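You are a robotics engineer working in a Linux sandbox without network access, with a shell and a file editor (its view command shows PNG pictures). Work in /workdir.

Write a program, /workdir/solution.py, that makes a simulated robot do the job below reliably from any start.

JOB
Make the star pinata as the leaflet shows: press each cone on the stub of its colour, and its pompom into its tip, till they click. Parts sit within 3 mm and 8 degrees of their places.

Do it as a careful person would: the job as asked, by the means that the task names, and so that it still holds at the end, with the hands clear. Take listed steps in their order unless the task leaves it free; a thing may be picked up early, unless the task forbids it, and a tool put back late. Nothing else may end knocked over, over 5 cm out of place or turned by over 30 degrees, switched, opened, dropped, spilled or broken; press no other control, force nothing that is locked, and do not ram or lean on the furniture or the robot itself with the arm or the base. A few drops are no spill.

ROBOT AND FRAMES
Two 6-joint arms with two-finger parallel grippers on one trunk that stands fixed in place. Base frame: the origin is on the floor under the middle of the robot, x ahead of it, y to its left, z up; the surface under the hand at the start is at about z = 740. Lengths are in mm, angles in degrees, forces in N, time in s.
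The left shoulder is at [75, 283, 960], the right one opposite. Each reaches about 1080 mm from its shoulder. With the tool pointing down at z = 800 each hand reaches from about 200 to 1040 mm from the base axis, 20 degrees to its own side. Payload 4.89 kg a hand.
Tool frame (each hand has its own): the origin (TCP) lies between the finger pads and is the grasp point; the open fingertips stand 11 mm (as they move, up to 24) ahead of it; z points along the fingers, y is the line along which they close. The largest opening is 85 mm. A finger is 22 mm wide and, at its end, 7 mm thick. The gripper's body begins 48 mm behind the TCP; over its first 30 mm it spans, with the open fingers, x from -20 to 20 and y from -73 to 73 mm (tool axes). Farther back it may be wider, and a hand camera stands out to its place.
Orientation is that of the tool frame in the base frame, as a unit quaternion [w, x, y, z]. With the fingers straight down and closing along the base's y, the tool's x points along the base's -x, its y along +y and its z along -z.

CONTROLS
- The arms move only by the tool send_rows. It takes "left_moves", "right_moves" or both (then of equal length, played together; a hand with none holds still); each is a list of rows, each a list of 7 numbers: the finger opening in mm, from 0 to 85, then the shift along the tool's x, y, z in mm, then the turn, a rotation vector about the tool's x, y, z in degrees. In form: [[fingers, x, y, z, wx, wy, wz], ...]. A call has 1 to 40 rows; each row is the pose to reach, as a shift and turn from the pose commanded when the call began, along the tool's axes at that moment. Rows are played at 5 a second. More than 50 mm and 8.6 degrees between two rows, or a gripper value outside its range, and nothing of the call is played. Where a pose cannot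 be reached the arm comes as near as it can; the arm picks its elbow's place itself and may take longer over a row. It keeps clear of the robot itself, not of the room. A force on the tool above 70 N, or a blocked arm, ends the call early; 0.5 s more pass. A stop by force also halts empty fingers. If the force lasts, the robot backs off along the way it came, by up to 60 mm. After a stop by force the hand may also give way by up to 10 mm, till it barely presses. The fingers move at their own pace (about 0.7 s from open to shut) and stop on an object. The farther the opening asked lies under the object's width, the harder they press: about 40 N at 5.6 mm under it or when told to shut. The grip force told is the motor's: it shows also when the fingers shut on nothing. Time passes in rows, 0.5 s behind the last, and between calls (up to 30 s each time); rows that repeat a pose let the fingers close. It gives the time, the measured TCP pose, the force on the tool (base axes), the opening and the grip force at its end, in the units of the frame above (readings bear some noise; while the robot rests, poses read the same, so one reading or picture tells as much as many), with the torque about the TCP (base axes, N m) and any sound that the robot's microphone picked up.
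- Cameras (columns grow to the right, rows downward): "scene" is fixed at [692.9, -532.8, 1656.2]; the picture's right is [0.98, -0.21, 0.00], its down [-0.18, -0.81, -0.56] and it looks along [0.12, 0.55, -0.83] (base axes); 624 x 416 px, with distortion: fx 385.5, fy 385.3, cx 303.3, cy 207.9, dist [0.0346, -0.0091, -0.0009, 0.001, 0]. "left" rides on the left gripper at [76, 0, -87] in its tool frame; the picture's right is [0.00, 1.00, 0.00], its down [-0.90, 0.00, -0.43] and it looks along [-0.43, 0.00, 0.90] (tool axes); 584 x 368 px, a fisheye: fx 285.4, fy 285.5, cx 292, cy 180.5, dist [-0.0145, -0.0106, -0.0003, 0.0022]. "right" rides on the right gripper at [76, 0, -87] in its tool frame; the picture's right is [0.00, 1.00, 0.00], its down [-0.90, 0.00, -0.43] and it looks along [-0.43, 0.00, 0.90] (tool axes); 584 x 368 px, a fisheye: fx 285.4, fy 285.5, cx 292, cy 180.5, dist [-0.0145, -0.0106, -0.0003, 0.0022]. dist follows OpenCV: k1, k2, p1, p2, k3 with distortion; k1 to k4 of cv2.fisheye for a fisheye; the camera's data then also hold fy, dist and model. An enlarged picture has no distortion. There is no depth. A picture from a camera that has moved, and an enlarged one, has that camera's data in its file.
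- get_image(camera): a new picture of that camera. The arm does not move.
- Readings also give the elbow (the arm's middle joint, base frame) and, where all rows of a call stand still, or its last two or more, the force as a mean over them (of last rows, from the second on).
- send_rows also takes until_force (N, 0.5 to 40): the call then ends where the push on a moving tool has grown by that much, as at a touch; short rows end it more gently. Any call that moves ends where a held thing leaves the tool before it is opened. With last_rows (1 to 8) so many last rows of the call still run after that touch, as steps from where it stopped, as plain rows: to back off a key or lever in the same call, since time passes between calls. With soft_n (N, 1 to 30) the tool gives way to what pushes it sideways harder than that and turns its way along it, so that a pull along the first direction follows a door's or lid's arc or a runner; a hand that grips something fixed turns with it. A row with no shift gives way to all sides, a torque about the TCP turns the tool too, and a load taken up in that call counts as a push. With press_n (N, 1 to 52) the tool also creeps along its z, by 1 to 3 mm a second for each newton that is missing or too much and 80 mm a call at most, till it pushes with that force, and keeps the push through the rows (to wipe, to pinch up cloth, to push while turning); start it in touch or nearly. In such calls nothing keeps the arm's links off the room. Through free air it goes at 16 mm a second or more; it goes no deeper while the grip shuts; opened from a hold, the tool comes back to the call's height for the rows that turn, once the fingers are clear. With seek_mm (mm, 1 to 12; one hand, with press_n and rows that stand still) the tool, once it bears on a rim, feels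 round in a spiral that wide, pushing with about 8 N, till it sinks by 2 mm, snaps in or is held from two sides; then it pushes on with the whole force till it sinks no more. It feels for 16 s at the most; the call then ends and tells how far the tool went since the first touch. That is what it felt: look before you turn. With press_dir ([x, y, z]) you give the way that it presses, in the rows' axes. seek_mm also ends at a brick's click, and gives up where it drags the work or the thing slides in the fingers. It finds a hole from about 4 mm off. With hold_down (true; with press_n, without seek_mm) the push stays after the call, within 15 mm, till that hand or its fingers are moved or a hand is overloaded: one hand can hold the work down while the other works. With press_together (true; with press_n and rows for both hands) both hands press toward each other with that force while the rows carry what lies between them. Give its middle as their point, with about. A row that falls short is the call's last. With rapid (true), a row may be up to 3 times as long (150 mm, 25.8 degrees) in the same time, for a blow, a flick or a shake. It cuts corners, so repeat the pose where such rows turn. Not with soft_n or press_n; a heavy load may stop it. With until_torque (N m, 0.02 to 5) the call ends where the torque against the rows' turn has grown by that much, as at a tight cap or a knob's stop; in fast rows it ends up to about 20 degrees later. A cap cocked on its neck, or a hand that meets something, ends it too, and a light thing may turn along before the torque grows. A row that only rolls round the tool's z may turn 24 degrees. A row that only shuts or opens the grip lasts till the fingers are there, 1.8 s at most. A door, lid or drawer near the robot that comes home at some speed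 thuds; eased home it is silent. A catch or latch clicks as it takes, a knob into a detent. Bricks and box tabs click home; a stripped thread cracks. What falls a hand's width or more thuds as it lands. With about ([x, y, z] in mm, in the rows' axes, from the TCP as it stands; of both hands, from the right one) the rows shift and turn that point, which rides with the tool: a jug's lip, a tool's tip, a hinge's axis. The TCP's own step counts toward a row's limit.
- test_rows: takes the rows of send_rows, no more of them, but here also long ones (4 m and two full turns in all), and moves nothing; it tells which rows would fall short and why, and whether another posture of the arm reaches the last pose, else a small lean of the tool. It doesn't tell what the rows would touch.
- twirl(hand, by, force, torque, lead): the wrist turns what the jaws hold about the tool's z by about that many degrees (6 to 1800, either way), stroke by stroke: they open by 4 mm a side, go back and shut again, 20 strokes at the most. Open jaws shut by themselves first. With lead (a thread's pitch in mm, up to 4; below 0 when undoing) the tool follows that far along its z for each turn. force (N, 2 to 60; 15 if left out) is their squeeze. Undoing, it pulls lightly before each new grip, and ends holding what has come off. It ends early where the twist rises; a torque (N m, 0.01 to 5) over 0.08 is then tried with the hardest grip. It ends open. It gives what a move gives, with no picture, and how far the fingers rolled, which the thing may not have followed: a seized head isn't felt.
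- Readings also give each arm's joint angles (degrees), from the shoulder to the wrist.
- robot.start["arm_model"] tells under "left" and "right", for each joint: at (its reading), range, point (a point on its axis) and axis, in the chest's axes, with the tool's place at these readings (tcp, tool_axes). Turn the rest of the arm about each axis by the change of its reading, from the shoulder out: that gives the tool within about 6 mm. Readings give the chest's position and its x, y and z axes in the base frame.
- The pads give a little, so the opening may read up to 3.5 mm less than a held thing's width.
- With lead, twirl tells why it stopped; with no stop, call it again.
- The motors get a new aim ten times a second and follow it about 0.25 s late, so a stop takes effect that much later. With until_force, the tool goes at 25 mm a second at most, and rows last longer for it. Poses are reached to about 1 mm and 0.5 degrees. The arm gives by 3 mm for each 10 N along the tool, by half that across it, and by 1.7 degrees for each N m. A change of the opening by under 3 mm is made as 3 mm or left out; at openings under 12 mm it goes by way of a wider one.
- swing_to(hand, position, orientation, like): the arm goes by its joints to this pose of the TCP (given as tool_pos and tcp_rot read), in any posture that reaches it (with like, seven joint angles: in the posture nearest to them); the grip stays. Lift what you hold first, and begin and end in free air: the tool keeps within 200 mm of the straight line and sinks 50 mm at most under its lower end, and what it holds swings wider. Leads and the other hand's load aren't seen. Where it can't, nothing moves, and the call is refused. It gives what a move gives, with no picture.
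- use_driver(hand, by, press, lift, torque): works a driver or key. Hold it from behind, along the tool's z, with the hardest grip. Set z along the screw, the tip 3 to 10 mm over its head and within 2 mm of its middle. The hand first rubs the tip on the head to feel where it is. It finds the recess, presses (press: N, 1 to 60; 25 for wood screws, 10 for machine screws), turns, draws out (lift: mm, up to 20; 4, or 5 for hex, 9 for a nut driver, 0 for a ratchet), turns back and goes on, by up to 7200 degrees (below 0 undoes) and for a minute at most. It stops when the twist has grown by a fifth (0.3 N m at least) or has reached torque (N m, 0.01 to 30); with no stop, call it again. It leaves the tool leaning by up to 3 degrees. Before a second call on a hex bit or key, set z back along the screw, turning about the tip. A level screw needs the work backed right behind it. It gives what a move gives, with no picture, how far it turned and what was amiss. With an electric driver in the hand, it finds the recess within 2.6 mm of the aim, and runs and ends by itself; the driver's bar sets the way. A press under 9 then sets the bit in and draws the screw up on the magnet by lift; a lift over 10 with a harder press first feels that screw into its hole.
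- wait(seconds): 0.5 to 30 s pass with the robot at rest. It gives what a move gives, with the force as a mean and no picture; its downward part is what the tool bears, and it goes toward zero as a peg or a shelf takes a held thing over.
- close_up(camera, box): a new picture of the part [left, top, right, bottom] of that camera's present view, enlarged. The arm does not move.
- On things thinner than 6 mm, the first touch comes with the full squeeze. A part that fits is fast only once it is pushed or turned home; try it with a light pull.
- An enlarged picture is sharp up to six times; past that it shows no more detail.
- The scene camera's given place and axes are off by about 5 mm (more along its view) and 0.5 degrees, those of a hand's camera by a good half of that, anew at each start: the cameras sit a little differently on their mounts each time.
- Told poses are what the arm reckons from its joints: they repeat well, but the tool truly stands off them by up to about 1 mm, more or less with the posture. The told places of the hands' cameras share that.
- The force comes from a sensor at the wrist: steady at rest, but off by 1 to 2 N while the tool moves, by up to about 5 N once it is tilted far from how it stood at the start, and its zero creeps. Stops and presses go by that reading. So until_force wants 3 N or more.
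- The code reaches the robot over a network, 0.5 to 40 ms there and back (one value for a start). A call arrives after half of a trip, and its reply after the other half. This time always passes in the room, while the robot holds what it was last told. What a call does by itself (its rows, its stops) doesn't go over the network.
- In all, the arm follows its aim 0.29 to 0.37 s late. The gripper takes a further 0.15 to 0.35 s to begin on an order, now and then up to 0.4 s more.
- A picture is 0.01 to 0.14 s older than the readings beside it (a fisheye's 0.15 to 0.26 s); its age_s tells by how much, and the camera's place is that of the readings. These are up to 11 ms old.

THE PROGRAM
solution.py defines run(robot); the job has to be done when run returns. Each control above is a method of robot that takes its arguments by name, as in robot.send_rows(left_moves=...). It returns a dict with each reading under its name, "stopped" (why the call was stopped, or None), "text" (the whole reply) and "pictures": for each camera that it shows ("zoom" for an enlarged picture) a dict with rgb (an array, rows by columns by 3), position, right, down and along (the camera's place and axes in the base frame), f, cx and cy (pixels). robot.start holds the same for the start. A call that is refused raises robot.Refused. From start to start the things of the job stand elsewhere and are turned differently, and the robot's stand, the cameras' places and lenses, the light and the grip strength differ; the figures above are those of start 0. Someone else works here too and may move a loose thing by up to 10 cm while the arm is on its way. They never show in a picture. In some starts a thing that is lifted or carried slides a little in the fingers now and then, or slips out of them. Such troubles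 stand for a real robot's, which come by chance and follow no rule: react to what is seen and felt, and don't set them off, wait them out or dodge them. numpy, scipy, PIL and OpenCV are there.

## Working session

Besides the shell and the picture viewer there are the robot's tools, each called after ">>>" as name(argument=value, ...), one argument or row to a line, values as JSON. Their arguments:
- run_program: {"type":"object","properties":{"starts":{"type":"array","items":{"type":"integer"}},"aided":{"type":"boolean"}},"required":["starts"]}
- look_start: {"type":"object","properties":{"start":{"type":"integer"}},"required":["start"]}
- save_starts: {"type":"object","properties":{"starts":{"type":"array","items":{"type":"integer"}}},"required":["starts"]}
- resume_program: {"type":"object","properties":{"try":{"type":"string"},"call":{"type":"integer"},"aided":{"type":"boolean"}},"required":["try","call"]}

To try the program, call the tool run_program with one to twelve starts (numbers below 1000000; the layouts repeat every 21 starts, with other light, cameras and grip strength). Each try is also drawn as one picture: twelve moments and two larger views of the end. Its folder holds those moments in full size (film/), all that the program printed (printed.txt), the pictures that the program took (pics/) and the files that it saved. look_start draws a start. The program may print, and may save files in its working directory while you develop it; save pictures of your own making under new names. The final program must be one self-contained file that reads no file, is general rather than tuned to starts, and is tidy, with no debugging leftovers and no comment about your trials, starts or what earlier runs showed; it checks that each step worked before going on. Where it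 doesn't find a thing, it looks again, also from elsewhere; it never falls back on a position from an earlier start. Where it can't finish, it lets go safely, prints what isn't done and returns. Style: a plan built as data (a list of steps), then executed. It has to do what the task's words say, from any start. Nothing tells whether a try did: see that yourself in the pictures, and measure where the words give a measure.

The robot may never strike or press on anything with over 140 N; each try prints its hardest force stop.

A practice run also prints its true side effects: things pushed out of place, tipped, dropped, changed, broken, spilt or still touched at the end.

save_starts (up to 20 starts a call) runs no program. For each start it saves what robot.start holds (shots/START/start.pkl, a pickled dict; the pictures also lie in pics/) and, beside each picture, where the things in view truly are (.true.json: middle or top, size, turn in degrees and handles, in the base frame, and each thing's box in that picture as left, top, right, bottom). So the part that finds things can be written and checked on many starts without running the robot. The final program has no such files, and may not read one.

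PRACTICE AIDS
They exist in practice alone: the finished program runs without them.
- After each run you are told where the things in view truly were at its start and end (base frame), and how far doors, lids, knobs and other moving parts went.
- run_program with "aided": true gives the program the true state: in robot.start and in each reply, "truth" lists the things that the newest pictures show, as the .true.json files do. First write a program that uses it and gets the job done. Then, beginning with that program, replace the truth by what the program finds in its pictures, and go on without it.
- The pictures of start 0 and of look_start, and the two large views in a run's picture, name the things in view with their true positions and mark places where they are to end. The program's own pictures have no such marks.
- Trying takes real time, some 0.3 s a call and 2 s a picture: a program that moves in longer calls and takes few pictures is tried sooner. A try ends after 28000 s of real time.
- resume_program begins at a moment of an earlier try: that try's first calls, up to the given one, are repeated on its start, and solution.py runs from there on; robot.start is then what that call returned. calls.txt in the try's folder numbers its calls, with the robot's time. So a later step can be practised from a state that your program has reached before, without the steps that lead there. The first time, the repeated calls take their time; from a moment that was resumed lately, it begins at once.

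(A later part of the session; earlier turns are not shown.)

```bash
cd /workdir && wc -l src/*.py work/dev_tail.py && cat src/10_head.py src/20_space.py
```

```text
   219 src/10_head.py
   343 src/20_space.py
   218 src/30_view.py
   326 src/40_find.py
   348 src/50_plan.py
   558 src/60_work.py
   188 work/dev_tail.py
  2200 total
"""Builds the star pinata.

The pot is turned so that one stub after the other faces the working hand. That hand
sets the part on loosely, guided by both hand cameras; then the other hand holds the pot
and the part is pressed till it clicks.  Lengths are in mm, angles in degrees.
"""
import copy
import itertools
import math
from collections import namedtuple

import cv2
import numpy as np
from scipy.optimize import least_squares
from scipy.spatial.transform import Rotation

# The leaflet's steps, in its order.
PLAN = [
    ("survey",),
    ("calibrate",),
    ("station", "cone"),
    ("fit", "cone", "orange"),
    ("fit", "cone", "blue"),
    ("fit", "cone", "green"),
    ("fit", "cone", "red"),
    ("fit", "cone", "purple"),
    ("fit", "cone", "pink"),
    ("fit", "cone", "yellow"),
    ("station", "pompom"),
    ("fit", "pompom", "orange"),
    ("fit", "pompom", "blue"),
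    ("fit", "pompom", "red"),
    ("fit", "pompom", "purple"),
    ("fit", "pompom", "pink"),
    ("fit", "pompom", "green"),
    ("fit", "pompom", "yellow"),
    ("inspect",),
]

# Hue, its tolerance and the least saturation of each colour.
COLOURS = {
    "orange": (21, 11, 0.64),
    "blue": (224, 17, 0.38),
    "red": (1, 13.5, 0.54),
    "purple": (271, 21, 0.32),
    "pink": (-29, 16, 0.42),
    "green": (124, 46, 0.30),
    "yellow": (48, 12, 0.56),
}
RING = ["orange", "blue", "red", "purple", "pink", "green"]  # clockwise from above
TOP = "yellow"

# The kit. Profiles are (place along the axis, radius); a stub's count from the pot's middle.
TABLE = 740.0
POT_HEIGHT, POT_RADIUS, STUB_RISE = 90.0, 55.0, 25.2
FLANGE = [(50.6, 23.4), (58.1, 23.4)]
PLUG = [(58.1, 18.0), (68.6, 18.0), (75.1, 14.1)]
CONE = [(0.0, 22.4), (15.0, 22.2), (91.8, 7.15)]
BAND = (8.9, 18.8)  # where a cone is white
BALL, FRINGE, BALL_FLAT, PEG_END, PEG_RADIUS = 13.5, 15.0, 12.2, 27.2, 2.4
BOARDS = {"cone": (220.0, 9.0), "pompom": (190.0, 22.0)}  # side and thickness
LEAFLET = (420.0, 297.0, 30.0)  # width, height and lean
SEAT = {"cone": FLANGE[1][0], "pompom": FLANGE[1][0] + CONE[-1][0] + BALL_FLAT}
OUTER_END = {"cone": CONE[-1][0], "pompom": BALL}
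OVERLAP = {"cone": PLUG[-1][0] - PLUG[0][0], "pompom": PEG_END - BALL_FLAT}

PARTS = [(kind, colour) for kind in ("cone", "pompom") for colour in COLOURS]

# The work.
ATTEMPTS = 5  # at each step
SURVEYS = [[(730, 130), (730, 400)], [(810, 250), (620, 280)], [(650, 0), (660, 580)]]  # places to look down from
CALIBRATION = [(0, 58, 360, 0), (-40, 50, 250, -50), (0, 42, 230, 0), (40, 55, 280, 60)]  # azimuth, rise, distance, roll
PUSHES = (9, 16, 21, 25, 29, 33, 35, 35)  # forces in N with which a part is pressed, till it clicks
GIVE = 0.38  # how far an arm yields to each newton
SQUEEZE = {"cone": 4.3, "pompom": 10.0}  # how far under a part's width the fingers are sent: card caves in under a full grip
APPROACH, LIFT, RELEASE = 45.0, 40.0, 11.0  # way in to a grasp, way up from it, opening to let go
STANDOFF, CLEAR = 14.0, 40.0  # where a part first stops before its joint, and the helper's fingers behind the pot
VIEWING = 80.0  # opening for a free view
SERVING = 100.0  # azimuth, towards the worker, of the stub that is served

UP = np.array([0.0, 0.0, 1.0])


class Trouble(Exception):
    """A step did not go as planned."""


# ------------------------------------------------------------------ geometry

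class Pose(namedtuple("Pose", "p R")):
    """A place and three axes (the columns of R)."""

    @property
    def z(self):
        return self.R[:, 2]

    def apply(self, points):
        return np.asarray(points, float) @ self.R.T + self.p

    def times(self, other):
        return Pose(self.apply(other.p), self.R @ other.R)

    def inverse(self):
        return Pose(-self.p @ self.R, self.R.T)

    def shifted(self, by):
        return Pose(self.p + by, self.R)

    def backed(self, by):
        return self.shifted(-by * self.z)


def norm(v):
    return math.sqrt(np.dot(v, v))


def unit(v):
    return np.asarray(v, float) / max(norm(v), 1e-9)


def cross(a, b):
    return np.array([a[1] * b[2] - a[2] * b[1], a[2] * b[0] - a[0] * b[2], a[0] * b[1] - a[1] * b[0]])


def wrap(degrees):
    return (degrees + 180.0) % 360.0 - 180.0


def heading(azimuth, rise=0.0):
    a, e = math.radians(azimuth), math.radians(rise)
    return np.array([math.cos(a) * math.cos(e), math.sin(a) * math.cos(e), math.sin(e)])


def azimuth_of(v):
    return math.degrees(math.atan2(v[1], v[0]))


def angle(a, b):
    return math.degrees(math.atan2(norm(cross(a, b)), float(np.dot(a, b))))


def spin(vector):
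    """Rotation matrix of a rotation vector in degrees."""
    return cv2.Rodrigues(np.radians(np.asarray(vector, float)))[0]


def spin_of(R):
    return Rotation.from_matrix(R).as_rotvec(degrees=True)


def swing(a, b):
    """Rotation vector of the least turn that takes direction a to b."""
    return unit(cross(a, b)) * angle(a, b)


def frame(z, x=None):
    """Axes with the given z, and x as near to the given one as can be."""
    z = unit(z)
    if x is None or norm(cross(z, x)) < 1e-4:
        x = np.eye(3)[np.argmin(np.abs(z))]
    x = unit(x - z * np.dot(x, z))
    return np.column_stack([x, cross(z, x), z])


def revolve(profile, count=40):
    turn = np.linspace(0, 2 * np.pi, count, endpoint=False)
    return np.vstack([np.c_[r * np.cos(turn), r * np.sin(turn), np.full(count, s)] for s, r in profile])


def sphere(count):
    """Evenly spread unit vectors."""
    z, turn = np.linspace(-1, 1, 2 * count + 1)[1::2], np.arange(count) * math.pi * (3 - math.sqrt(5))
    return np.c_[np.sqrt(1 - z * z) * np.cos(turn), np.sqrt(1 - z * z) * np.sin(turn), z]


def cone_radius(s):
    return float(np.interp(s, *zip(*CONE)))


def pot_pose(x, y, yaw, z=TABLE + POT_HEIGHT):
    """The pot stands upright; its x axis points to the first stub of the ring."""
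    return Pose(np.array([x, y, z], float), spin([0, 0, yaw]))


def stub_pose(colour, out=0.0):
    """A frame on a stub's axis, in the pot's frame; z points outward."""
    axis = UP if colour == TOP else heading(-60 * RING.index(colour), STUB_RISE)
    return Pose(axis * out, frame(axis, UP))


BALL_PROFILE = [(FRINGE * math.sin(t), FRINGE * math.cos(t)) for t in np.linspace(-0.95, 1.3, 14)]
PEG_PROFILE = [(-PEG_END, 1.3), (4.0 - PEG_END, PEG_RADIUS), (-BALL_FLAT, PEG_RADIUS)]
DIRECTIONS = sphere(6000)
OUTLINE = {"cone": revolve(CONE), "pompom": revolve(BALL_PROFILE, 28), "ball": sphere(400) * FRINGE}
PEG = revolve(PEG_PROFILE, 20)
STUB = revolve([(s - SEAT["cone"], r) for s, r in FLANGE + PLUG], 20)  # in the frame of its cone
TAKER = {"cone": STUB, "pompom": revolve([(65.0, cone_radius(65.0)), CONE[-1]], 20)}  # what takes a part, likewise
SEAMS = [revolve([(s, cone_radius(s)), (s + way, cone_radius(s + way))]) for s, way in zip(BAND, (-1, 1))]

# A convex piece of a body; or a seam: a ring where the colour ends, followed by a ring on its coloured side.
Piece = namedtuple("Piece", "points colour seam", defaults=[False])


def part_pieces(kind, colour):
    """The pieces of a cone, a pompom or just its ball; a peg has no colour of its own."""
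    extras = {"cone": [Piece(seam, colour, True) for seam in SEAMS], "pompom": [Piece(PEG, None)], "ball": []}
    return [Piece(OUTLINE[kind], colour)] + extras[kind]


def pot_pieces(fitted):
    """The coloured pieces of the pot with the parts that it bears."""
    pieces = []
    for colour in COLOURS:
        pieces.append(Piece(stub_pose(colour).apply(revolve(FLANGE)), colour))
        if ("cone", colour) not in fitted:
            pieces.append(Piece(stub_pose(colour).apply(revolve(PLUG)), colour))
    for kind, colour in fitted:
        pieces.append(Piece(stub_pose(colour, SEAT[kind]).apply(OUTLINE[kind]), colour))
    return pieces


# ------------------------------------------------------------------ free space

class Solids:
    """Obstacles as tapered rods, balls and boxes, standing on the table."""

    def __init__(self, floor=TABLE):
        self.floor = floor
        self.rods, self.balls, self.boxes = [], [], []

    def add_profile(self, pose, profile):
        for (s0, r0), (s1, r1) in zip(profile, profile[1:]):
            self.rods.append(np.r_[pose.p + s0 * pose.z, pose.z, s1 - s0, r0, r1])

    def add_part(self, kind, pose):
        if kind == "cone":
            self.add_profile(pose, CONE)
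        else:
            self.balls.append(np.r_[pose.p, BALL])
            self.add_profile(pose, [(-PEG_END, PEG_RADIUS), (0.0, PEG_RADIUS)])

    def add_pot(self, pose, fitted):
        self.balls.append(np.r_[pose.p, POT_RADIUS])
        self.add_profile(pose, [(-POT_HEIGHT, POT_RADIUS), (8 - POT_HEIGHT, POT_RADIUS), (-50.0, 22.0)])
        for colour in COLOURS:
            stub = pose.times(stub_pose(colour))
            self.add_profile(stub, FLANGE)
            if ("cone", colour) not in fitted:
                self.add_profile(stub, PLUG)
        for kind, colour in fitted:
            self.add_part(kind, pose.times(stub_pose(colour, SEAT[kind])))

    def distance(self, points):
        """Distance of each point from the nearest solid (negative inside)."""
        least = points[:, 2] - self.floor
        square = (points ** 2).sum(1)[:, None]
        if self.rods:
            rod = np.array(self.rods)
            base, axis, length, r0, r1 = rod[:, :3], rod[:, 3:6], rod[:, 6], rod[:, 7], rod[:, 8]
            s = points @ axis.T - (base * axis).sum(1)
            off = np.sqrt(np.maximum(square - 2 * points @ base.T + (base ** 2).sum(1) - s * s, 0))
            slope = (r1 - r0) / length
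            side = (off - r0 - slope * np.clip(s, 0, length)) / np.hypot(1, slope)
            end = np.maximum(-s, s - length)
            gap = np.where((side > 0) & (end > 0), np.hypot(side, end), np.maximum(side, end))
            least = np.minimum(least, gap.min(1))
        if self.balls:
            ball = np.array(self.balls)
            far = np.sqrt(np.maximum(square - 2 * points @ ball[:, :3].T + (ball[:, :3] ** 2).sum(1), 0))
            least = np.minimum(least, (far - ball[:, 3]).min(1))
        for pose, half in self.boxes:
            q = np.abs((points - pose.p) @ pose.R) - half
            least = np.minimum(least, np.linalg.norm(np.maximum(q, 0), axis=1) + np.minimum(q.max(1), 0))
        return least

    def clearance(self, balls):
        """The least gap between the solids and balls given as rows (x, y, z, radius)."""
        group = np.arange(len(balls)) // 12  # only groups whose first ball is near enough are measured in full
        lead = balls[::12]
        near = self.distance(lead[:, :3])
        offset = balls[:, :3] - lead[group, :3]
        close = balls[near[group] - np.sqrt((offset * offset).sum(1)) - balls[:, 3] <= (near - lead[:, 3]).min() + 1e-6]
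        return float((self.distance(close[:, :3]) - close[:, 3]).min())


def fingertip(gap):
    """How far the fingertips stand ahead of the tool's origin."""
    return float(np.interp(gap, [0, 25, 40, 50, 65, 85], [24.6, 24.5, 23.2, 21.6, 18.3, 11.5]))


def finger_boxes(gap):
    """The fingers' boxes in the tool frame, as (low corner, high corner, point spacing)."""
    tip, g = fingertip(gap), gap / 2
    one = [((-11, g, tip - 38), (11, g + 7, tip), 3.7),
           ((-9, g + 7, tip - 38), (9, g + 13.5, tip - 6), 8),
           ((-19, g - 1, tip - 58), (19, g + 14, tip - 38), 11),
           ((-14, g + 14, tip - 62), (14, g + 34, tip - 42), 11),
           ((-19, g + 10, -92), (19, 67 + gap / 14, tip - 62), 16)]
    return one + [((lo[0], -hi[1], lo[2]), (hi[0], -lo[1], hi[2]), step) for lo, hi, step in one]


BODY_BOXES = [((-20, -42, -102), (20, 42, -47), 14),
              ((-55, -19, -121), (-30, 19, -82), 14),
              ((64, -21, -116), (99, 21, -81), 14),
              ((36, -10, -126), (70, 10, -104), 20)]
EYE = np.array([76.0, 0.0, -99.0])  # the way from the pads to the hand's camera
_hand_balls = {}


def hand_balls(gap):
    """The hand's surface in the tool frame; all but the pads keep a few mm more room."""
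    gap = round(gap)
    if gap not in _hand_balls:
        rows = [[0, 0, -back, 41] for back in range(140, 240, 20)]
        rows += [[*point, 4] for point in revolve([(-102, 37.5), (-118, 37.5)], 16)]
        for lo, hi, step in finger_boxes(gap) + BODY_BOXES:
            ticks = [np.linspace(a, b, math.ceil((b - a) / step) + 1) for a, b in zip(lo, hi)]
            grid = np.array(list(itertools.product(*ticks)))
            skin = grid[(np.isclose(grid, lo) | np.isclose(grid, hi)).any(1)]
            rows += [[*point, 0 if step < 10 else step / 4] for point in skin]
        _hand_balls[gap] = np.array(rows, float)
    return _hand_balls[gap]


# The hand in a few large balls, as the other arm has to reckon with it.
HAND_BULK = np.array([[0, y, z, r] for y, z, r in [(0, 0, 26), (-35, 0, 26), (35, 0, 26), (-45, -40, 36), (45, -40, 36),
                                                   (-45, -80, 36), (45, -80, 36), (0, -60, 36), (0, -110, 56),
                                                   (0, -160, 44), (0, -200, 44)]] + [[80, 0, -98, 32]], float)


def placed(balls, pose):
    return np.c_[pose.apply(balls[:, :3]), balls[:, 3]]


def part_balls(kind):
    """A part's shape as balls in its own frame."""
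    if kind == "cone":
        return np.c_[revolve([(s, cone_radius(s)) for s in np.linspace(0, CONE[-1][0], 9)], 12), np.zeros(108)]
    return np.array([[0, 0, 0, BALL]] + [[0, 0, -s, PEG_RADIUS] for s in (15, 19, 22, 25)], float)


# ------------------------------------------------------------------ arms

def eased(count):
    """Shares of a way, at most 1 / count apart, that begin and end slowly."""
    pace = np.ones(count) if count < 3 else np.r_[0.3, 0.7, np.ones(count - 2), 0.7, 0.3]
    return np.cumsum(pace) / pace.sum()


class Arm:
    """Closed-form kinematics of one arm, measured from the model that the robot gives."""

    LIMITS = np.array([[-120, 120], [-70, 104], [15, 156], [-55, 262], [22, 158], [-168, 168]], float)
    SPACING = np.array([np.roll([1 - t, t, 0, 0, 0, 0, 0], first) for first, count in ((0, 8), (2, 4), (4, 4), (6, 1))
                        for t in np.linspace(0, 1, count)])

    def __init__(self, start, side):
        model = start["arm_model"][side]
        chest = np.array(start["chest position"], float)
        point = np.array(model["point"], float) + chest
        axis = np.array(model["axis"], float)
        self.side = 1.0 if side == "left" else -1.0
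        self.base = point[0]
        self.upper = norm(cross(point[3] - point[1], axis[1]))
        self.fore = norm(cross(point[4] - point[3], axis[1]))
        self.elbow_offset = (point[3] - point[0]) @ axis[1]
        self.offset = (point[5] - point[0]) @ axis[1]
        self.wrist = abs((point[6] - point[5]) @ axis[5])
        self.tool = abs((np.array(model["tcp"]) + chest - point[5]) @ np.array(model["tool_axes"][2]))

    def plane(self, p, z):
        """The last wrist joint, the arm plane's azimuth and normal, and the middle wrist axis."""
        last = p - self.tool * z
        d = last - self.base
        azimuth = azimuth_of(d) - math.degrees(math.asin(self.offset / max(math.hypot(d[0], d[1]), 200.0)))
        across = heading(azimuth + 90)
        return last, azimuth, across, unit(cross(z, across))

    def roll(self, pose):
        link = self.plane(pose.p, pose.z)[3]
        return math.degrees(math.atan2(link @ pose.R[:, 1], -link @ pose.R[:, 0]))

    def rolled(self, p, z, roll):
        """The tool pose at p along z with the last joint at the given angle."""
        return Pose(p, frame(z, spin(z * roll) @ -self.plane(p, z)[3]))

    def joints(self, pose):
        """The joint angles at a tool pose, or None if the arm is too short or too long for it."""
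        last, azimuth, across, link = self.plane(pose.p, pose.z)
        ahead, middle = heading(azimuth), last - self.wrist * link - self.base
        x, h = middle @ ahead, middle[2]
        c = (x * x + h * h - self.upper ** 2 - self.fore ** 2) / (2 * self.upper * self.fore)
        if abs(c) > 1 or norm((last - self.base)[:2]) < 220:
            return None
        bend = math.acos(c)
        lift = math.atan2(x, h) - math.atan2(self.fore * math.sin(bend), self.upper + self.fore * c)
        pitch = (math.degrees(lift + bend + math.atan2(link[2], link @ ahead)) + 76) % 360 - 76
        roll = math.atan2(link @ pose.R[:, 1], -link @ pose.R[:, 0])
        return np.array([azimuth, math.degrees(lift), math.degrees(bend), pitch, angle(pose.z, across), math.degrees(roll)])

    def reaches(self, pose, slack=0.0):
        joints = self.joints(pose)
        return joints is not None and bool((np.abs(joints - np.clip(joints, *self.LIMITS.T)) <= slack).all())

    def strain(self, pose):
        """How near the joints are to their limits: 0 when well inside, 1 for each that is at one."""
        joints = self.joints(pose)
        return float(np.clip(1 - np.abs(joints[:, None] - self.LIMITS).min(1) / 12, 0, 1).sum())

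    def links(self, pose, radius=49.0):
        """The forearm and the wrist as balls."""
        last, azimuth, across, link = self.plane(pose.p, pose.z)
        joints, middle = self.joints(pose), last - self.wrist * link
        elbow = self.base + self.elbow_offset * across + self.upper * heading(azimuth, 30 if joints is None else 90 - joints[1])
        first = middle + (self.elbow_offset - self.offset) * across
        ends = np.array([elbow, first, first + 20 * self.side * across, middle, middle - 20 * link, last, last - 20 * pose.z])
        return np.c_[self.SPACING @ ends, np.full(len(self.SPACING), radius)]

    def path(self, a, b, step=30.0, turn=7.0):
        """Poses from a to b: the tool goes straight and its last joint turns evenly."""
        tilt, roll_a, roll_b = swing(a.z, b.z), self.roll(a), self.roll(b)

        def at(t):
            return self.rolled(a.p + t * (b.p - a.p), spin(tilt * t) @ a.z, roll_a + t * (roll_b - roll_a))

        probe = [at(t) for t in np.linspace(0, 1, 7)]
        fastest = 6 * max(norm(spin_of(u.R.T @ v.R)) for u, v in zip(probe, probe[1:]))
        count = max(1, math.ceil(max(norm(b.p - a.p) / step, fastest / turn)))
        return at, count


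class Hand:
    """One hand: its readings, its moves and its camera."""

    def __init__(self, rig, side):
        self.rig, self.side = rig, side
        self.arm = Arm(rig.robot.start, side)
        self.opening = min(85.0, self.gap)
        self.lens = rig.robot.start["pictures"][side]
        self.mount = self.pose.inverse().times(camera_pose(self.lens))
        self.mount_error = np.zeros(6)
        self.load = None  # the held part and its pose in the tool frame

    def reading(self, name):
        return self.rig.state[f"{self.side}_{name}"]

    @property
    def pose(self):
        w, x, y, z = self.reading("tcp_rot")
        return Pose(np.array(self.reading("tool_pos"), float), Rotation.from_quat([x, y, z, w]).as_matrix())

    @property
    def gap(self):
        return float(self.reading("finger_gap"))

    @property
    def force(self):
        return np.array(self.reading("force"), float)

    def balls(self, pose, gap, load=None):
        """Hand, arm and load as balls with the tool at a pose within reach."""
        rows = [placed(hand_balls(gap), pose), self.arm.links(pose)]
        if load:
            (kind, _), held = load
            rows.append(placed(part_balls(kind), pose.times(held)))
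        return np.vstack(rows)

    def bulk(self):
        return np.vstack([placed(HAND_BULK, self.pose), self.arm.links(self.pose, 66.0)])

    def play(self, poses, **options):
        """Sends the poses as rows; tells whether all were played."""
        for first in range(0, len(poses), 40):
            back = self.pose.inverse()
            steps = [back.times(pose) for pose in poses[first:first + 40]]
            rows = [[float(v) for v in (self.opening, *step.p, *spin_of(step.R))] for step in steps]
            if self.rig.call("send_rows", **{self.side + "_moves": rows}, **options)["stopped"]:
                return False
        return True

    def move(self, *goals, step=42.0, turn=7.5, settle=1, **options):
        """Goes straight from pose to pose, easing in and out; tells whether nothing stopped it."""
        poses = []
        for start, goal in zip((self.pose,) + goals, goals):
            at, count = self.arm.path(start, goal, step, turn)
            poses += map(at, eased(count) if step > 8 else np.arange(1, count + 1) / count)
        while poses:
            # A call's rows stay well under half a turn from its start.
            turned = [norm(spin_of(self.pose.R.T @ pose.R)) > 150 for pose in poses[:38]] + [True]
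            batch, poses = poses[:turned.index(True)], poses[turned.index(True):]
            if not self.play(batch + batch[-1:] * settle, **options):
                return False
            if norm(self.pose.p - batch[-1].p) > 25:
                raise Trouble(f"the {self.side} arm fell short")
        return True

    @property
    def grips(self):
        """Whether something keeps the fingers from the opening asked."""
        return self.gap - self.opening > 1.5

    def set_gap(self, opening):
        self.opening = max(0.0, float(opening))
        self.play([self.pose] * 2)

    def firm_up(self):
        """Tightens a grip that is slack; tells whether the fingers hold something."""
        if self.gap - self.opening < 2.2:
            self.set_gap(self.opening - 3)
        return self.grips

    def aim(self, target, direction, distance, x_hint, above=6.0):
        """The tool pose whose camera sees the target from that direction, clear of the fingers."""
        sight = frame(-unit(direction), x_hint)
        ray = self.mount.R @ np.array([0, -math.sin(math.radians(above)), math.cos(math.radians(above))])
        R = sight @ frame(ray, np.array([1.0, 0, 0])).T
        return Pose(target + distance * unit(direction) - R @ self.mount.p, R)

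    def look(self, target=None, half=None):
        """An enlarged picture of the ball about the target, or of the whole middle of the view."""
        height, width = self.lens["rgb"].shape[:2]
        if target is None:
            u, v, size = self.lens["cx"], height / 2, height / 2
        else:
            ray = self.pose.times(self.mount).inverse().apply(target)
            u, v = self.lens["f"] * math.radians(angle(ray, UP)) * unit(ray[:2]) + [self.lens["cx"], self.lens["cy"]]
            size = np.clip(self.lens["f"] * half / norm(ray), 30, height / 2)
        u, v = np.clip(u, size, width - size), np.clip(v, size, height - size)
        box = [int(u - size), int(v - size), int(u + size), int(v + size)]
        picture = self.rig.call("close_up", camera=self.side, box=box)["pictures"]["zoom"]
        view = View(picture, self.side, self.mount_error)
        for hand in self.rig.hands.values():
            view.hide(hand.pose, finger_boxes(hand.gap) + BODY_BOXES[:1 if hand is self else 4])
        return view


class Rig:
    """The robot, its latest readings and what its microphone has picked up."""

    def __init__(self, robot):
        self.robot, self.state, self.clicks = robot, dict(robot.start), 0
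        self.hands = {side: Hand(self, side) for side in ("left", "right")}

    def call(self, name, **arguments):
        try:
            reply = getattr(self.robot, name)(**arguments)
        except self.robot.Refused as refusal:
            raise Trouble(f"{name} was refused: {refusal}") from refusal
        self.state.update(reply)
        heard = " ".join(line for line in reply["text"].splitlines() if line.startswith("heard"))
        self.clicks += "snap" in heard or "click" in heard
        return reply

    def nudge(self, shifts):
        """Shifts the aims of the hands together."""
        shares = np.linspace(0, 1, math.ceil(max(map(norm, shifts.values())) / 4 + 1e-6) + 1)[1:]
        moves = {hand.side + "_moves": [[hand.opening, *map(float, share * shift @ hand.pose.R), 0, 0, 0] for share in (*shares, 1)]
                 for hand, shift in shifts.items()}
        self.call("send_rows", **moves)

    def other(self, hand):
        return self.hands["right" if hand.side == "left" else "left"]
```

```bash
cd /workdir && cat src/50_plan.py
```

```text
# ------------------------------------------------------------------ planning

class World:
    """What is known of the things on the table. A part is named (kind, colour)."""

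    def __init__(self):
        self.pot, self.fitted, self.loose = None, [], {}
        self.boards, self.leaflet, self.table = {}, None, None
        self.height = TABLE + POT_HEIGHT  # of the pot's middle
        self.failed = []  # tool poses of grasps that were blocked or came up empty

    def upright(self, pot):
        """The pot's pose as it stands on the table."""
        return pot_pose(pot.p[0], pot.p[1], azimuth_of(pot.R[:, 0]), self.height)

    def seat(self, part):
        """The pose of a part that is home."""
        return self.pot.times(stub_pose(part[1], SEAT[part[0]]))

    def joint(self, part):
        """Where a part first meets what takes it."""
        seat = self.seat(part)
        return seat.p + seat.z * (OVERLAP["cone"] if part[0] == "cone" else -BALL_FLAT)

    def ground(self, point):
        """The level of what lies under a point."""
        return max([TABLE] + [pose.p[2] for kind, pose in self.boards.items()
                              if np.abs(pose.inverse().apply(point)[:2]).max() < BOARDS[kind][0] / 2])

    def inland(self, point):
        """How far a point lies inside the table's edge."""
        return cv2.pointPolygonTest(self.table, (float(point[0]), float(point[1])), True)

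    def solids(self, skip=(), hands=(), floor=TABLE):
        solids = Solids(floor)
        if self.pot and "pot" not in skip:
            solids.add_pot(self.pot, [part for part in self.fitted if part not in skip])
        for part, pose in self.loose.items():
            if part not in skip:
                solids.add_part(part[0], pose)
        for kind, pose in self.boards.items():
            side, thickness = BOARDS[kind]
            solids.boxes.append((pose.backed(thickness / 2), np.array([side, side, thickness]) / 2))
        if self.leaflet:
            solids.boxes.append(self.leaflet)
        for hand in hands:
            solids.balls += list(hand.bulk())
        return solids

    def covers(self):
        """Convex bodies that stand in the way of a look for loose parts."""
        bodies = [piece.points * 1.06 for piece in pot_pieces(self.fitted)]
        bodies += [sphere(100) * (POT_RADIUS + 5), revolve([(-POT_HEIGHT, POT_RADIUS + 2), (-50.0, 25.0)])]
        bodies = [self.pot.apply(points) for points in bodies]
        if self.leaflet:
            pose, half = self.leaflet
            bodies.append(pose.apply(list(itertools.product(*zip(-half, half)))))
        return bodies


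def within_reach(arm, pose):
    """The pose, drawn towards the arm's base as far as it takes to reach it."""
    inward = unit((arm.base - pose.p) * [1, 1, 0])
    return next((pose.shifted(inward * by) for by in range(0, 301, 20) if arm.reaches(pose.shifted(inward * by))), None)


def rest_pose(hand):
    return Pose(np.array([500.0, 400.0 * hand.arm.side, 1100.0]), frame(-UP, heading(180)))


def room_at(hand, solids, poses, gap, least=0.0, slack=0.0):
    """The least clearance of hand and arm at the poses, or the first one under least; -inf out of reach."""
    room = math.inf
    for pose in poses:
        room = min(room, solids.clearance(hand.balls(pose, gap)) if hand.arm.reaches(pose, slack) else -math.inf)
        if room < least:
            break
    return room


def find_route(hand, goal, opening, solids):
    """Poses to pass on a clear way to the goal, the goal included; None if there is none."""
    start, gaps = hand.pose, {round(hand.gap), round(opening)}

    def room(pose, gaps):
        if not hand.arm.reaches(pose, 4.0):
            return -math.inf
        return min(solids.clearance(hand.balls(pose, each, hand.load)) for each in gaps)

    # Near its ends a way may be as tight as they are.
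    ends = [(pose.p, max(min(tight - 1.5, 0.6 * tight), -30)) for pose, tight in ((start, room(start, gaps)), (goal, room(goal, [opening])))]
    known = {}

    def clear(a, b):
        if (id(a), id(b)) not in known:
            at, count = hand.arm.path(a, b, 20.0, 8.0)
            known[id(a), id(b)] = all(room(pose, gaps) > min(15, *(tight + 0.12 * norm(pose.p - p) for p, tight in ends))
                                      for pose in map(at, np.linspace(0, 1, count + 1)[1:]))
        return known[id(a), id(b)]

    def raised(pose, height):
        return pose if pose.p[2] > height - 20 else within_reach(hand.arm, Pose(np.r_[pose.p[:2], height], pose.R))

    def rows(route):
        return sum(5 + hand.arm.path(a, b, 42.0, 7.5)[1] for a, b in zip([start] + route, route))

    def way_out(pose):
        ways = [-pose.z, UP] + [heading(azimuth, 25) for azimuth in range(0, 360, 45)]
        return pose.shifted(70 * max(ways, key=lambda way: sum(min(room(pose.shifted(by * way), gaps), by) / by for by in (10, 30, 70))))

    if clear(start, goal):
        return [goal]
    routes, rest = [], rest_pose(hand)
    leave, arrive = way_out(start), way_out(goal)
    for height in (900, 960, 1020, 1080, 1140):
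        up, down = raised(start, height), raised(goal, height)
        routes += [[up], [down], [up, down], [leave, down], [up, arrive], [up, rest, down],
                   [leave, raised(leave, height), down], [leave, raised(leave, height), raised(arrive, height), arrive]]
    routes = [[pose for pose, before in zip(route, [start] + route) if pose is not before and pose is not goal] + [goal]
              for route in routes + [[leave], [arrive], [leave, arrive]] if all(route)]
    if hand.load:  # what is carried stays over the table
        routes = [route for route in routes if min(pose.p[0] for pose in route) > min(start.p[0], goal.p[0]) - 50]
    return next((route for route in sorted(routes, key=rows) if all(map(clear, [start] + route, route))), None)


def viewpoints(hand, target, wishes, solids, rolls=(0, 45, -45, 90, -90, 135, -135)):
    """Tool poses, best first, for a look at the target; wishes are (cost, direction, distance)."""
    now, toward = hand.pose, unit((hand.arm.base - target) * [1, 1, 0]) - 0.5 * UP
    options = []
    for cost, direction, distance in wishes:
        hindrance = max(0.0, 16 - solids.distance(target + np.outer(np.arange(40, distance, 10), direction)).min()) / 8
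        for roll in rolls:
            pose = hand.aim(target, direction, distance, spin(direction * roll) @ toward)
            if hand.arm.reaches(pose):
                effort = abs(hand.arm.roll(pose) - hand.arm.roll(now)) + angle(pose.z, now.z) + norm(pose.p - now.p) / 6
                options.append((cost + hindrance + effort / 250, pose))
    ranked = (pose for _, pose in sorted(options, key=lambda option: option[0]))
    return (pose for pose in ranked if room_at(hand, solids, [pose], hand.gap) > 20)


def load_pose(tool, pose):
    """A part's pose in the tool frame, with its free roll set so that its x faces the hand."""
    held = tool.inverse().times(pose)
    return Pose(held.p, frame(held.z, -UP - [0.01, 0, 0]))


def pinched_width(kind, load):
    """The width at which the pads meet a part that has this pose in the tool frame."""
    if kind == "pompom":
        return 2 * BALL
    pad = np.array(list(itertools.product(np.linspace(-11, 11, 23), [load.p[1]], fingertip(40) - np.arange(38))))
    x, y, s = load.inverse().apply(pad).T
    return 2 * math.sqrt(max(0.0, (np.interp(s, *zip(*CONE), left=0.0, right=0.0) ** 2 - x * x - y * y).max()))


def setting_pose(world, part, load, hand, helper, width, near=None):
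    """(cost, tool pose with the load at its seat) that leaves room and lets both cameras see; or None.

    A pose near an earlier choice may be somewhat tighter, so that small corrections stay small.
    """
    slack, least, opening = (3.0, 0.0, width + RELEASE) if near else (0.0, 2.0, width + RELEASE)
    kind, seat, joint = part[0], world.seat(part), world.joint(part)
    if pinched_width(kind, load) > 2 * cone_radius(17):
        return None  # fingers on a cone's collar slide under the push; on its taper they wedge
    solids, eye = world.solids(hands=[helper]), helper.pose.times(helper.mount).p
    sight = joint + seat.z * (80 if kind == "cone" else 20) + np.outer(np.arange(8, 140, 4.0), unit(eye - joint))
    options, best = [], None
    turns = np.arange(-180, 180, 10) + (azimuth_of(seat.R.T @ near.times(load).R[:, 0]) if near else 0)
    for turn in turns:
        tool = Pose(seat.p, seat.R @ spin([0, 0, turn])).times(load.inverse())
        if tool.z[2] < -0.05 and hand.arm.reaches(tool, slack):
            joints, own = hand.arm.joints(tool), unit(tool.times(hand.mount).p - joint)
            apart = angle(own, eye - joint)
            cost = angle(tool.z, -UP) / 120 + abs(joints[5]) / 400 + abs(joints[4] - 90) / 150 + hand.arm.strain(tool) / 2
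            cost += max(0, 55 - min(apart, 180 - apart)) / 25 + (kind == "pompom") * max(0, 55 - angle(own, seat.z)) / 25
            options.append((cost + (norm(spin_of(near.R.T @ tool.R)) / 25 if near else 0), tool))
    for cost, tool in sorted(options, key=lambda option: option[0]):
        if best and cost > best[0]:
            break
        outside = tool.shifted(seat.z * (OVERLAP[kind] + STANDOFF))
        room = room_at(hand, solids, [tool, outside, tool.backed(25), tool.backed(50)], opening, least, 5.0)
        if room > least and solids.clearance(placed(hand_balls(width), tool)) > least - 0.5:
            skin = outside.apply(hand_balls(opening)[::3, :3])
            cost += max(0, 6 - room) / 10 + max(0, 8 - np.linalg.norm(skin[:, None] - sight, axis=2).min()) / 6
            best = (cost, tool) if not best or cost < best[0] else best
    return best


Grasp = namedtuple("Grasp", "cost tool opening width direct")


def grasp_options(kind, pose):
    """Ways to pinch a part across its axis: (cost, tool pose, opening, width at the pads, the way's name)."""
    axis, down = pose.z, frame(pose.z, -UP)[:, 0]
    upright = angle(axis, UP) < 25
    rolls = range(-180, 180, 15) if upright else (0, 10, -10, 20, -20, 32, -32, 45, -45)
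    # A spot is (place on the axis, its way ahead of the tool's origin, its way off the pads' middle, cost).
    if kind == "cone":
        leans, easiest = ((28, 36, 45, 60), 36) if upright else ((50, 60, 68, 76, 85, 95, 105, 120), 76)
        spots = ((38, 12, 0, 0.0), (38, 17, 0, 0.3), (52, 17, 0, 0.7), (52, 20, 0, 1.2), (14, 14, 0, 0.2))
        twists, margins = (180,) if upright else (0, 180), ((7.0, 0.0), (4.0, 0.5))
    else:
        leans, easiest = ((0, 14, 28), 28) if upright else ((40, 53, 66, 80, 95, 110), 66)
        spots = ((0, 18, 0, 0.0), (0, 20, 0, 0.4), (0, 20, 4.5, 1.0), (0, 20, -4.5, 1.0), (0, 21.5, 0, 2.5))
        twists = (180, 0) if upright else (180, 168, -168, 155, -155, 135, -135, 110, -110, 90, -90, 60, -60, 25, -25, 0)
        margins = ((5.0, 0.0), (3.0, 0.5))
    for lean, roll in itertools.product(leans, rolls):
        side, c, s = spin(axis * roll) @ down, math.cos(math.radians(lean)), math.sin(math.radians(lean))
        plain = frame(side * s - axis * c, axis * s + side * c)
        tilt = angle(plain[:, 2], -UP)
        for twist in twists if tilt < 60 else ():
            axes = plain @ spin([0, 0, twist])
            cost = abs(lean - easiest) / 60 + tilt / 100 + min(abs(wrap(twist - twists[0])) / 50, 0.6)
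            cost += 0 if upright else abs(roll) / 50
            if kind == "cone":  # seen along its axis, a cone mirrors the table and loses its colour
                cost += max(0, 38 - angle(axes @ EYE, axis)) / 25
            for (place, ahead, off, spot_cost), (margin, tight_cost) in itertools.product(spots, margins):
                width = 2 * (cone_radius(place - 11) if kind == "cone" else BALL)
                tool = Pose(pose.p + axis * place - axes @ [off, 0, ahead], axes)
                yield cost + spot_cost + tight_cost, tool, width + 2 * margin, width, (lean, twist, place, ahead, off)


def choose_grasp(world, part, pose, hand, helper=None, steady=False):
    """The best clear grasp; it is direct if the part can be set on from it while the helper looks on."""
    solids, itself = world.solids(skip=[part], hands=[hand.rig.other(hand)]), Solids(-math.inf)
    itself.add_part(part[0], pose)
    now, turns, settings, options, best = hand.pose, {}, {}, [], None
    for cost, tool, *rest in grasp_options(part[0], pose):
        if id(tool.R) not in turns:
            turns[id(tool.R)] = angle(tool.z, now.z) + abs(hand.arm.roll(tool) - hand.arm.roll(now))
        cost += sum(1.5 for other in world.failed if norm(other.p - tool.p) < 12 and abs(other.R[:, 1] @ tool.R[:, 1]) > 0.9)
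        options.append((cost + turns[id(tool.R)] / (60 if steady else 900), tool, *rest))
    for cost, tool, opening, width, way in sorted(options, key=lambda option: option[0]):
        if best and cost > best.cost:
            break
        fingers = placed(hand_balls(opening), tool)
        if solids.clearance(fingers[fingers[:, 3] == 0]) < 1.5 or itself.clearance(fingers) < 1.5:
            continue
        poses = [tool.backed(by) for by in (0, 12, 30, APPROACH)]
        room = min(room_at(hand, solids, poses, opening), room_at(hand, solids, [tool, tool.shifted(LIFT * UP)], width - 2),
                   itself.clearance(placed(hand_balls(width), tool)) + 4)
        if room < 1.5:
            continue
        cost += 0.3 * max(0, 4 - room) + 0.1 * max(0, 7 - room_at(hand, solids, poses[:1], opening))
        cost += 0 if steady else hand.arm.strain(tool) / 2
        if helper and way not in settings and (not best or cost < best.cost):
            settings[way] = setting_pose(world, part, load_pose(tool, pose), hand, helper, width - 2)
        cost += 0 if not helper else settings[way][0] if settings.get(way) else 3.0
        if not best or cost < best.cost:
            best = Grasp(cost, tool, opening, width, bool(settings.get(way)))
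    return best


def landing_poses(world, hand, worker):
    """Tool poses, best first, that lay the held part on a free spot in the worker's easy reach."""
    (kind, _), load = hand.load
    around, solids = world.solids(floor=-math.inf), world.solids(hands=[hand.rig.other(hand)])
    spots = np.array(list(itertools.product(np.arange(640, 960, 20.0), np.arange(-600, 601, 20.0), [TABLE + 15])))
    free = around.distance(spots) - (60 if kind == "cone" else 28)
    far = np.linalg.norm((spots - worker.arm.base)[:, :2], axis=1)
    off = worker.arm.side * (spots[:, 1] - world.pot.p[1])
    inland = np.array([world.inland(spot) for spot in spots])
    costs = (np.maximum(0, 40 - free) / 20 + np.maximum(0, far - 780) / 50 + np.maximum(0, 230 - off) / 40
             + np.maximum(0, 120 - inland) / 30 + np.linalg.norm(spots - hand.pose.p, axis=1) / 500)
    rests = [(-11.0, 46.0), (90.0, 0.0)] if kind == "cone" else [(24.0, 0.0), (0.0, 0.0), (-20.0, 0.0), (60.0, 0.0)]
    options = []
    for index in [i for i in np.argsort(costs) if free[i] > 12 and inland[i] > 70][:6]:
        home = azimuth_of(worker.arm.base - spots[index]) + (0 if kind == "cone" else 180)
        for (order, (rise, middle)), azimuth, roll in itertools.product(enumerate(rests), range(-180, 180, 30), range(-90, 91, 15)):
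            axis = heading(home + azimuth, rise)
            pose = Pose(spots[index] - axis * middle, frame(axis, UP + 1e-2 * heading(home + azimuth + 180)) @ spin([0, 0, roll]))
            lowest = placed(part_balls(kind), pose)
            tool = pose.shifted(UP * (TABLE + 1.0 - (lowest[:, 2] - lowest[:, 3]).min())).times(load.inverse())
            if angle(tool.z, -UP) < 55:
                options.append((costs[index] + 0.6 * order + angle(tool.z, -UP) / 60 + max(0, abs(azimuth) - 60) / 90, tool))
    ranked = (tool for _, tool in sorted(options, key=lambda option: option[0]))
    return (tool for tool in ranked
            if room_at(hand, solids, [tool, tool.backed(APPROACH), tool.shifted(LIFT * UP)], hand.gap + RELEASE) > 1.5)


def choose_station(world, kind, hands):
    """Where the pot serves best: in both hands' reach and away from the parts of this kind."""
    pot = world.pot.p
    others, leaflet = world.solids(skip=["pot"], floor=-math.inf), Solids(-math.inf)
    leaflet.boxes = [world.leaflet] if world.leaflet else []
    waiting = np.array([pose.p + pose.z * 40 * (kind == "cone") for part, pose in world.loose.items() if part[0] == kind] or [pot + 999])

    def room(points):
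        return np.minimum(others.distance(points - UP * (POT_HEIGHT - 5)) - POT_RADIUS, others.distance(points) - 90)

    spots = np.array(list(itertools.product(np.arange(660, 860, 10.0), np.arange(-200, 201, 10.0), [pot[2]])))
    apart = np.linalg.norm((spots[:, None] - waiting)[..., :2], axis=2).min(1)
    costs = (np.maximum(0, 250 - apart) + 1.2 * np.abs(spots[:, 0] - 750) + 0.15 * np.linalg.norm(spots - pot, axis=1)
             + 2 * np.maximum(0, 35 - room(spots)) + 3 * np.maximum(0, 220 - leaflet.distance(spots + 60 * UP)))
    for spot in spots[np.argsort(costs)]:
        above = Pose(np.r_[spot[:2], pot[2] + 215], frame(-UP, heading(180)))
        way = room(np.linspace(pot, spot, 12))
        if (way[-1] > 10 and way.min() > min(6, way[0] - 1) and world.inland(spot) > POT_RADIUS + 25
                and all(hand.arm.reaches(above) for hand in hands)):
            return spot
    return None


def pot_grip(world, azimuth):
    """(tool pose, width, way down) for a hold on the top stub or its cone; the camera faces the azimuth."""
    capped = ("cone", TOP) in world.fitted
    height, width, way = (SEAT["cone"] + 27, 2 * cone_radius(27), 70.0) if capped else (FLANGE[1][0] + 1.5, 2 * PLUG[0][1], 40.0)
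    return Pose(world.pot.p + UP * (height + fingertip(width)), frame(-UP, heading(azimuth))), width, way


def pot_path(pot, place, turn, tool):
    """Tool poses that slide the held pot to a place and turn it by so many degrees."""
    count = max(2, math.ceil(max(norm(place - pot.p) / 18, abs(turn) / 7.5)))
    grip = pot.inverse().times(tool)
    return [slid(pot, np.r_[(place - pot.p)[:2], turn] * t).times(grip) for t in eased(count)]


def follows(arm, poses):
    """Whether the arm reaches all poses without its last joint passing its stop."""
    return all(map(arm.reaches, poses)) and np.abs(np.diff([arm.roll(pose) for pose in poses])).max(initial=0) < 60


def backing_pose(world, part, helper, worker):
    """The tool pose at which the shut fingers touch the end of the spike opposite the part's; or None."""
    colour = RING[(RING.index(part[1]) + 3) % 6]
    length = max([PLUG[-1][0]] + [SEAT[kind] + OUTER_END[kind] for kind in SEAT if (kind, colour) in world.fitted])
    end, solids = world.pot.times(stub_pose(colour, length + fingertip(0))), world.solids(hands=[worker])
    poses = [helper.arm.rolled(end.p, -end.z, roll) for roll in range(-150, 151, 15)]
    poses.sort(key=lambda pose: abs(helper.arm.roll(pose) - helper.arm.roll(helper.pose)))
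    return next((pose for pose in poses if helper.arm.reaches(pose.backed(-GIVE * max(PUSHES)))
                 and room_at(helper, solids, [pose.backed(by) for by in (12, CLEAR)], 0) > 9), None)


def watching_wishes(part, side):
    """From where the helper best sees a part being set on by the hand of this side."""
    azimuth, rise = (225, 25) if part[1] == TOP else (SERVING + 90, 38)
    return [(abs(aside) / 60 + higher / 40 + (distance - 260) / 200, heading(side * (azimuth + aside), rise + higher), distance)
            for aside in (0, 15, -15, 30) for higher in (0, 12) for distance in (260, 310)]


def finding_wishes(kind, pose, arm):
    """From where a loose part is best seen: from well above, and a cone from its side."""
    home, nearest = azimuth_of(arm.base - pose.p), 250 if kind == "cone" else 200
    return [(abs(aside) / 150 + abs(rise - 58) / 60 + farther / 150 + (kind == "cone") * abs(heading(home + aside, rise) @ pose.z),
             heading(home + aside, rise), nearest + farther)
            for aside in range(-90, 91, 30) for rise in (58, 75) for farther in (0, 70, 150)]
```

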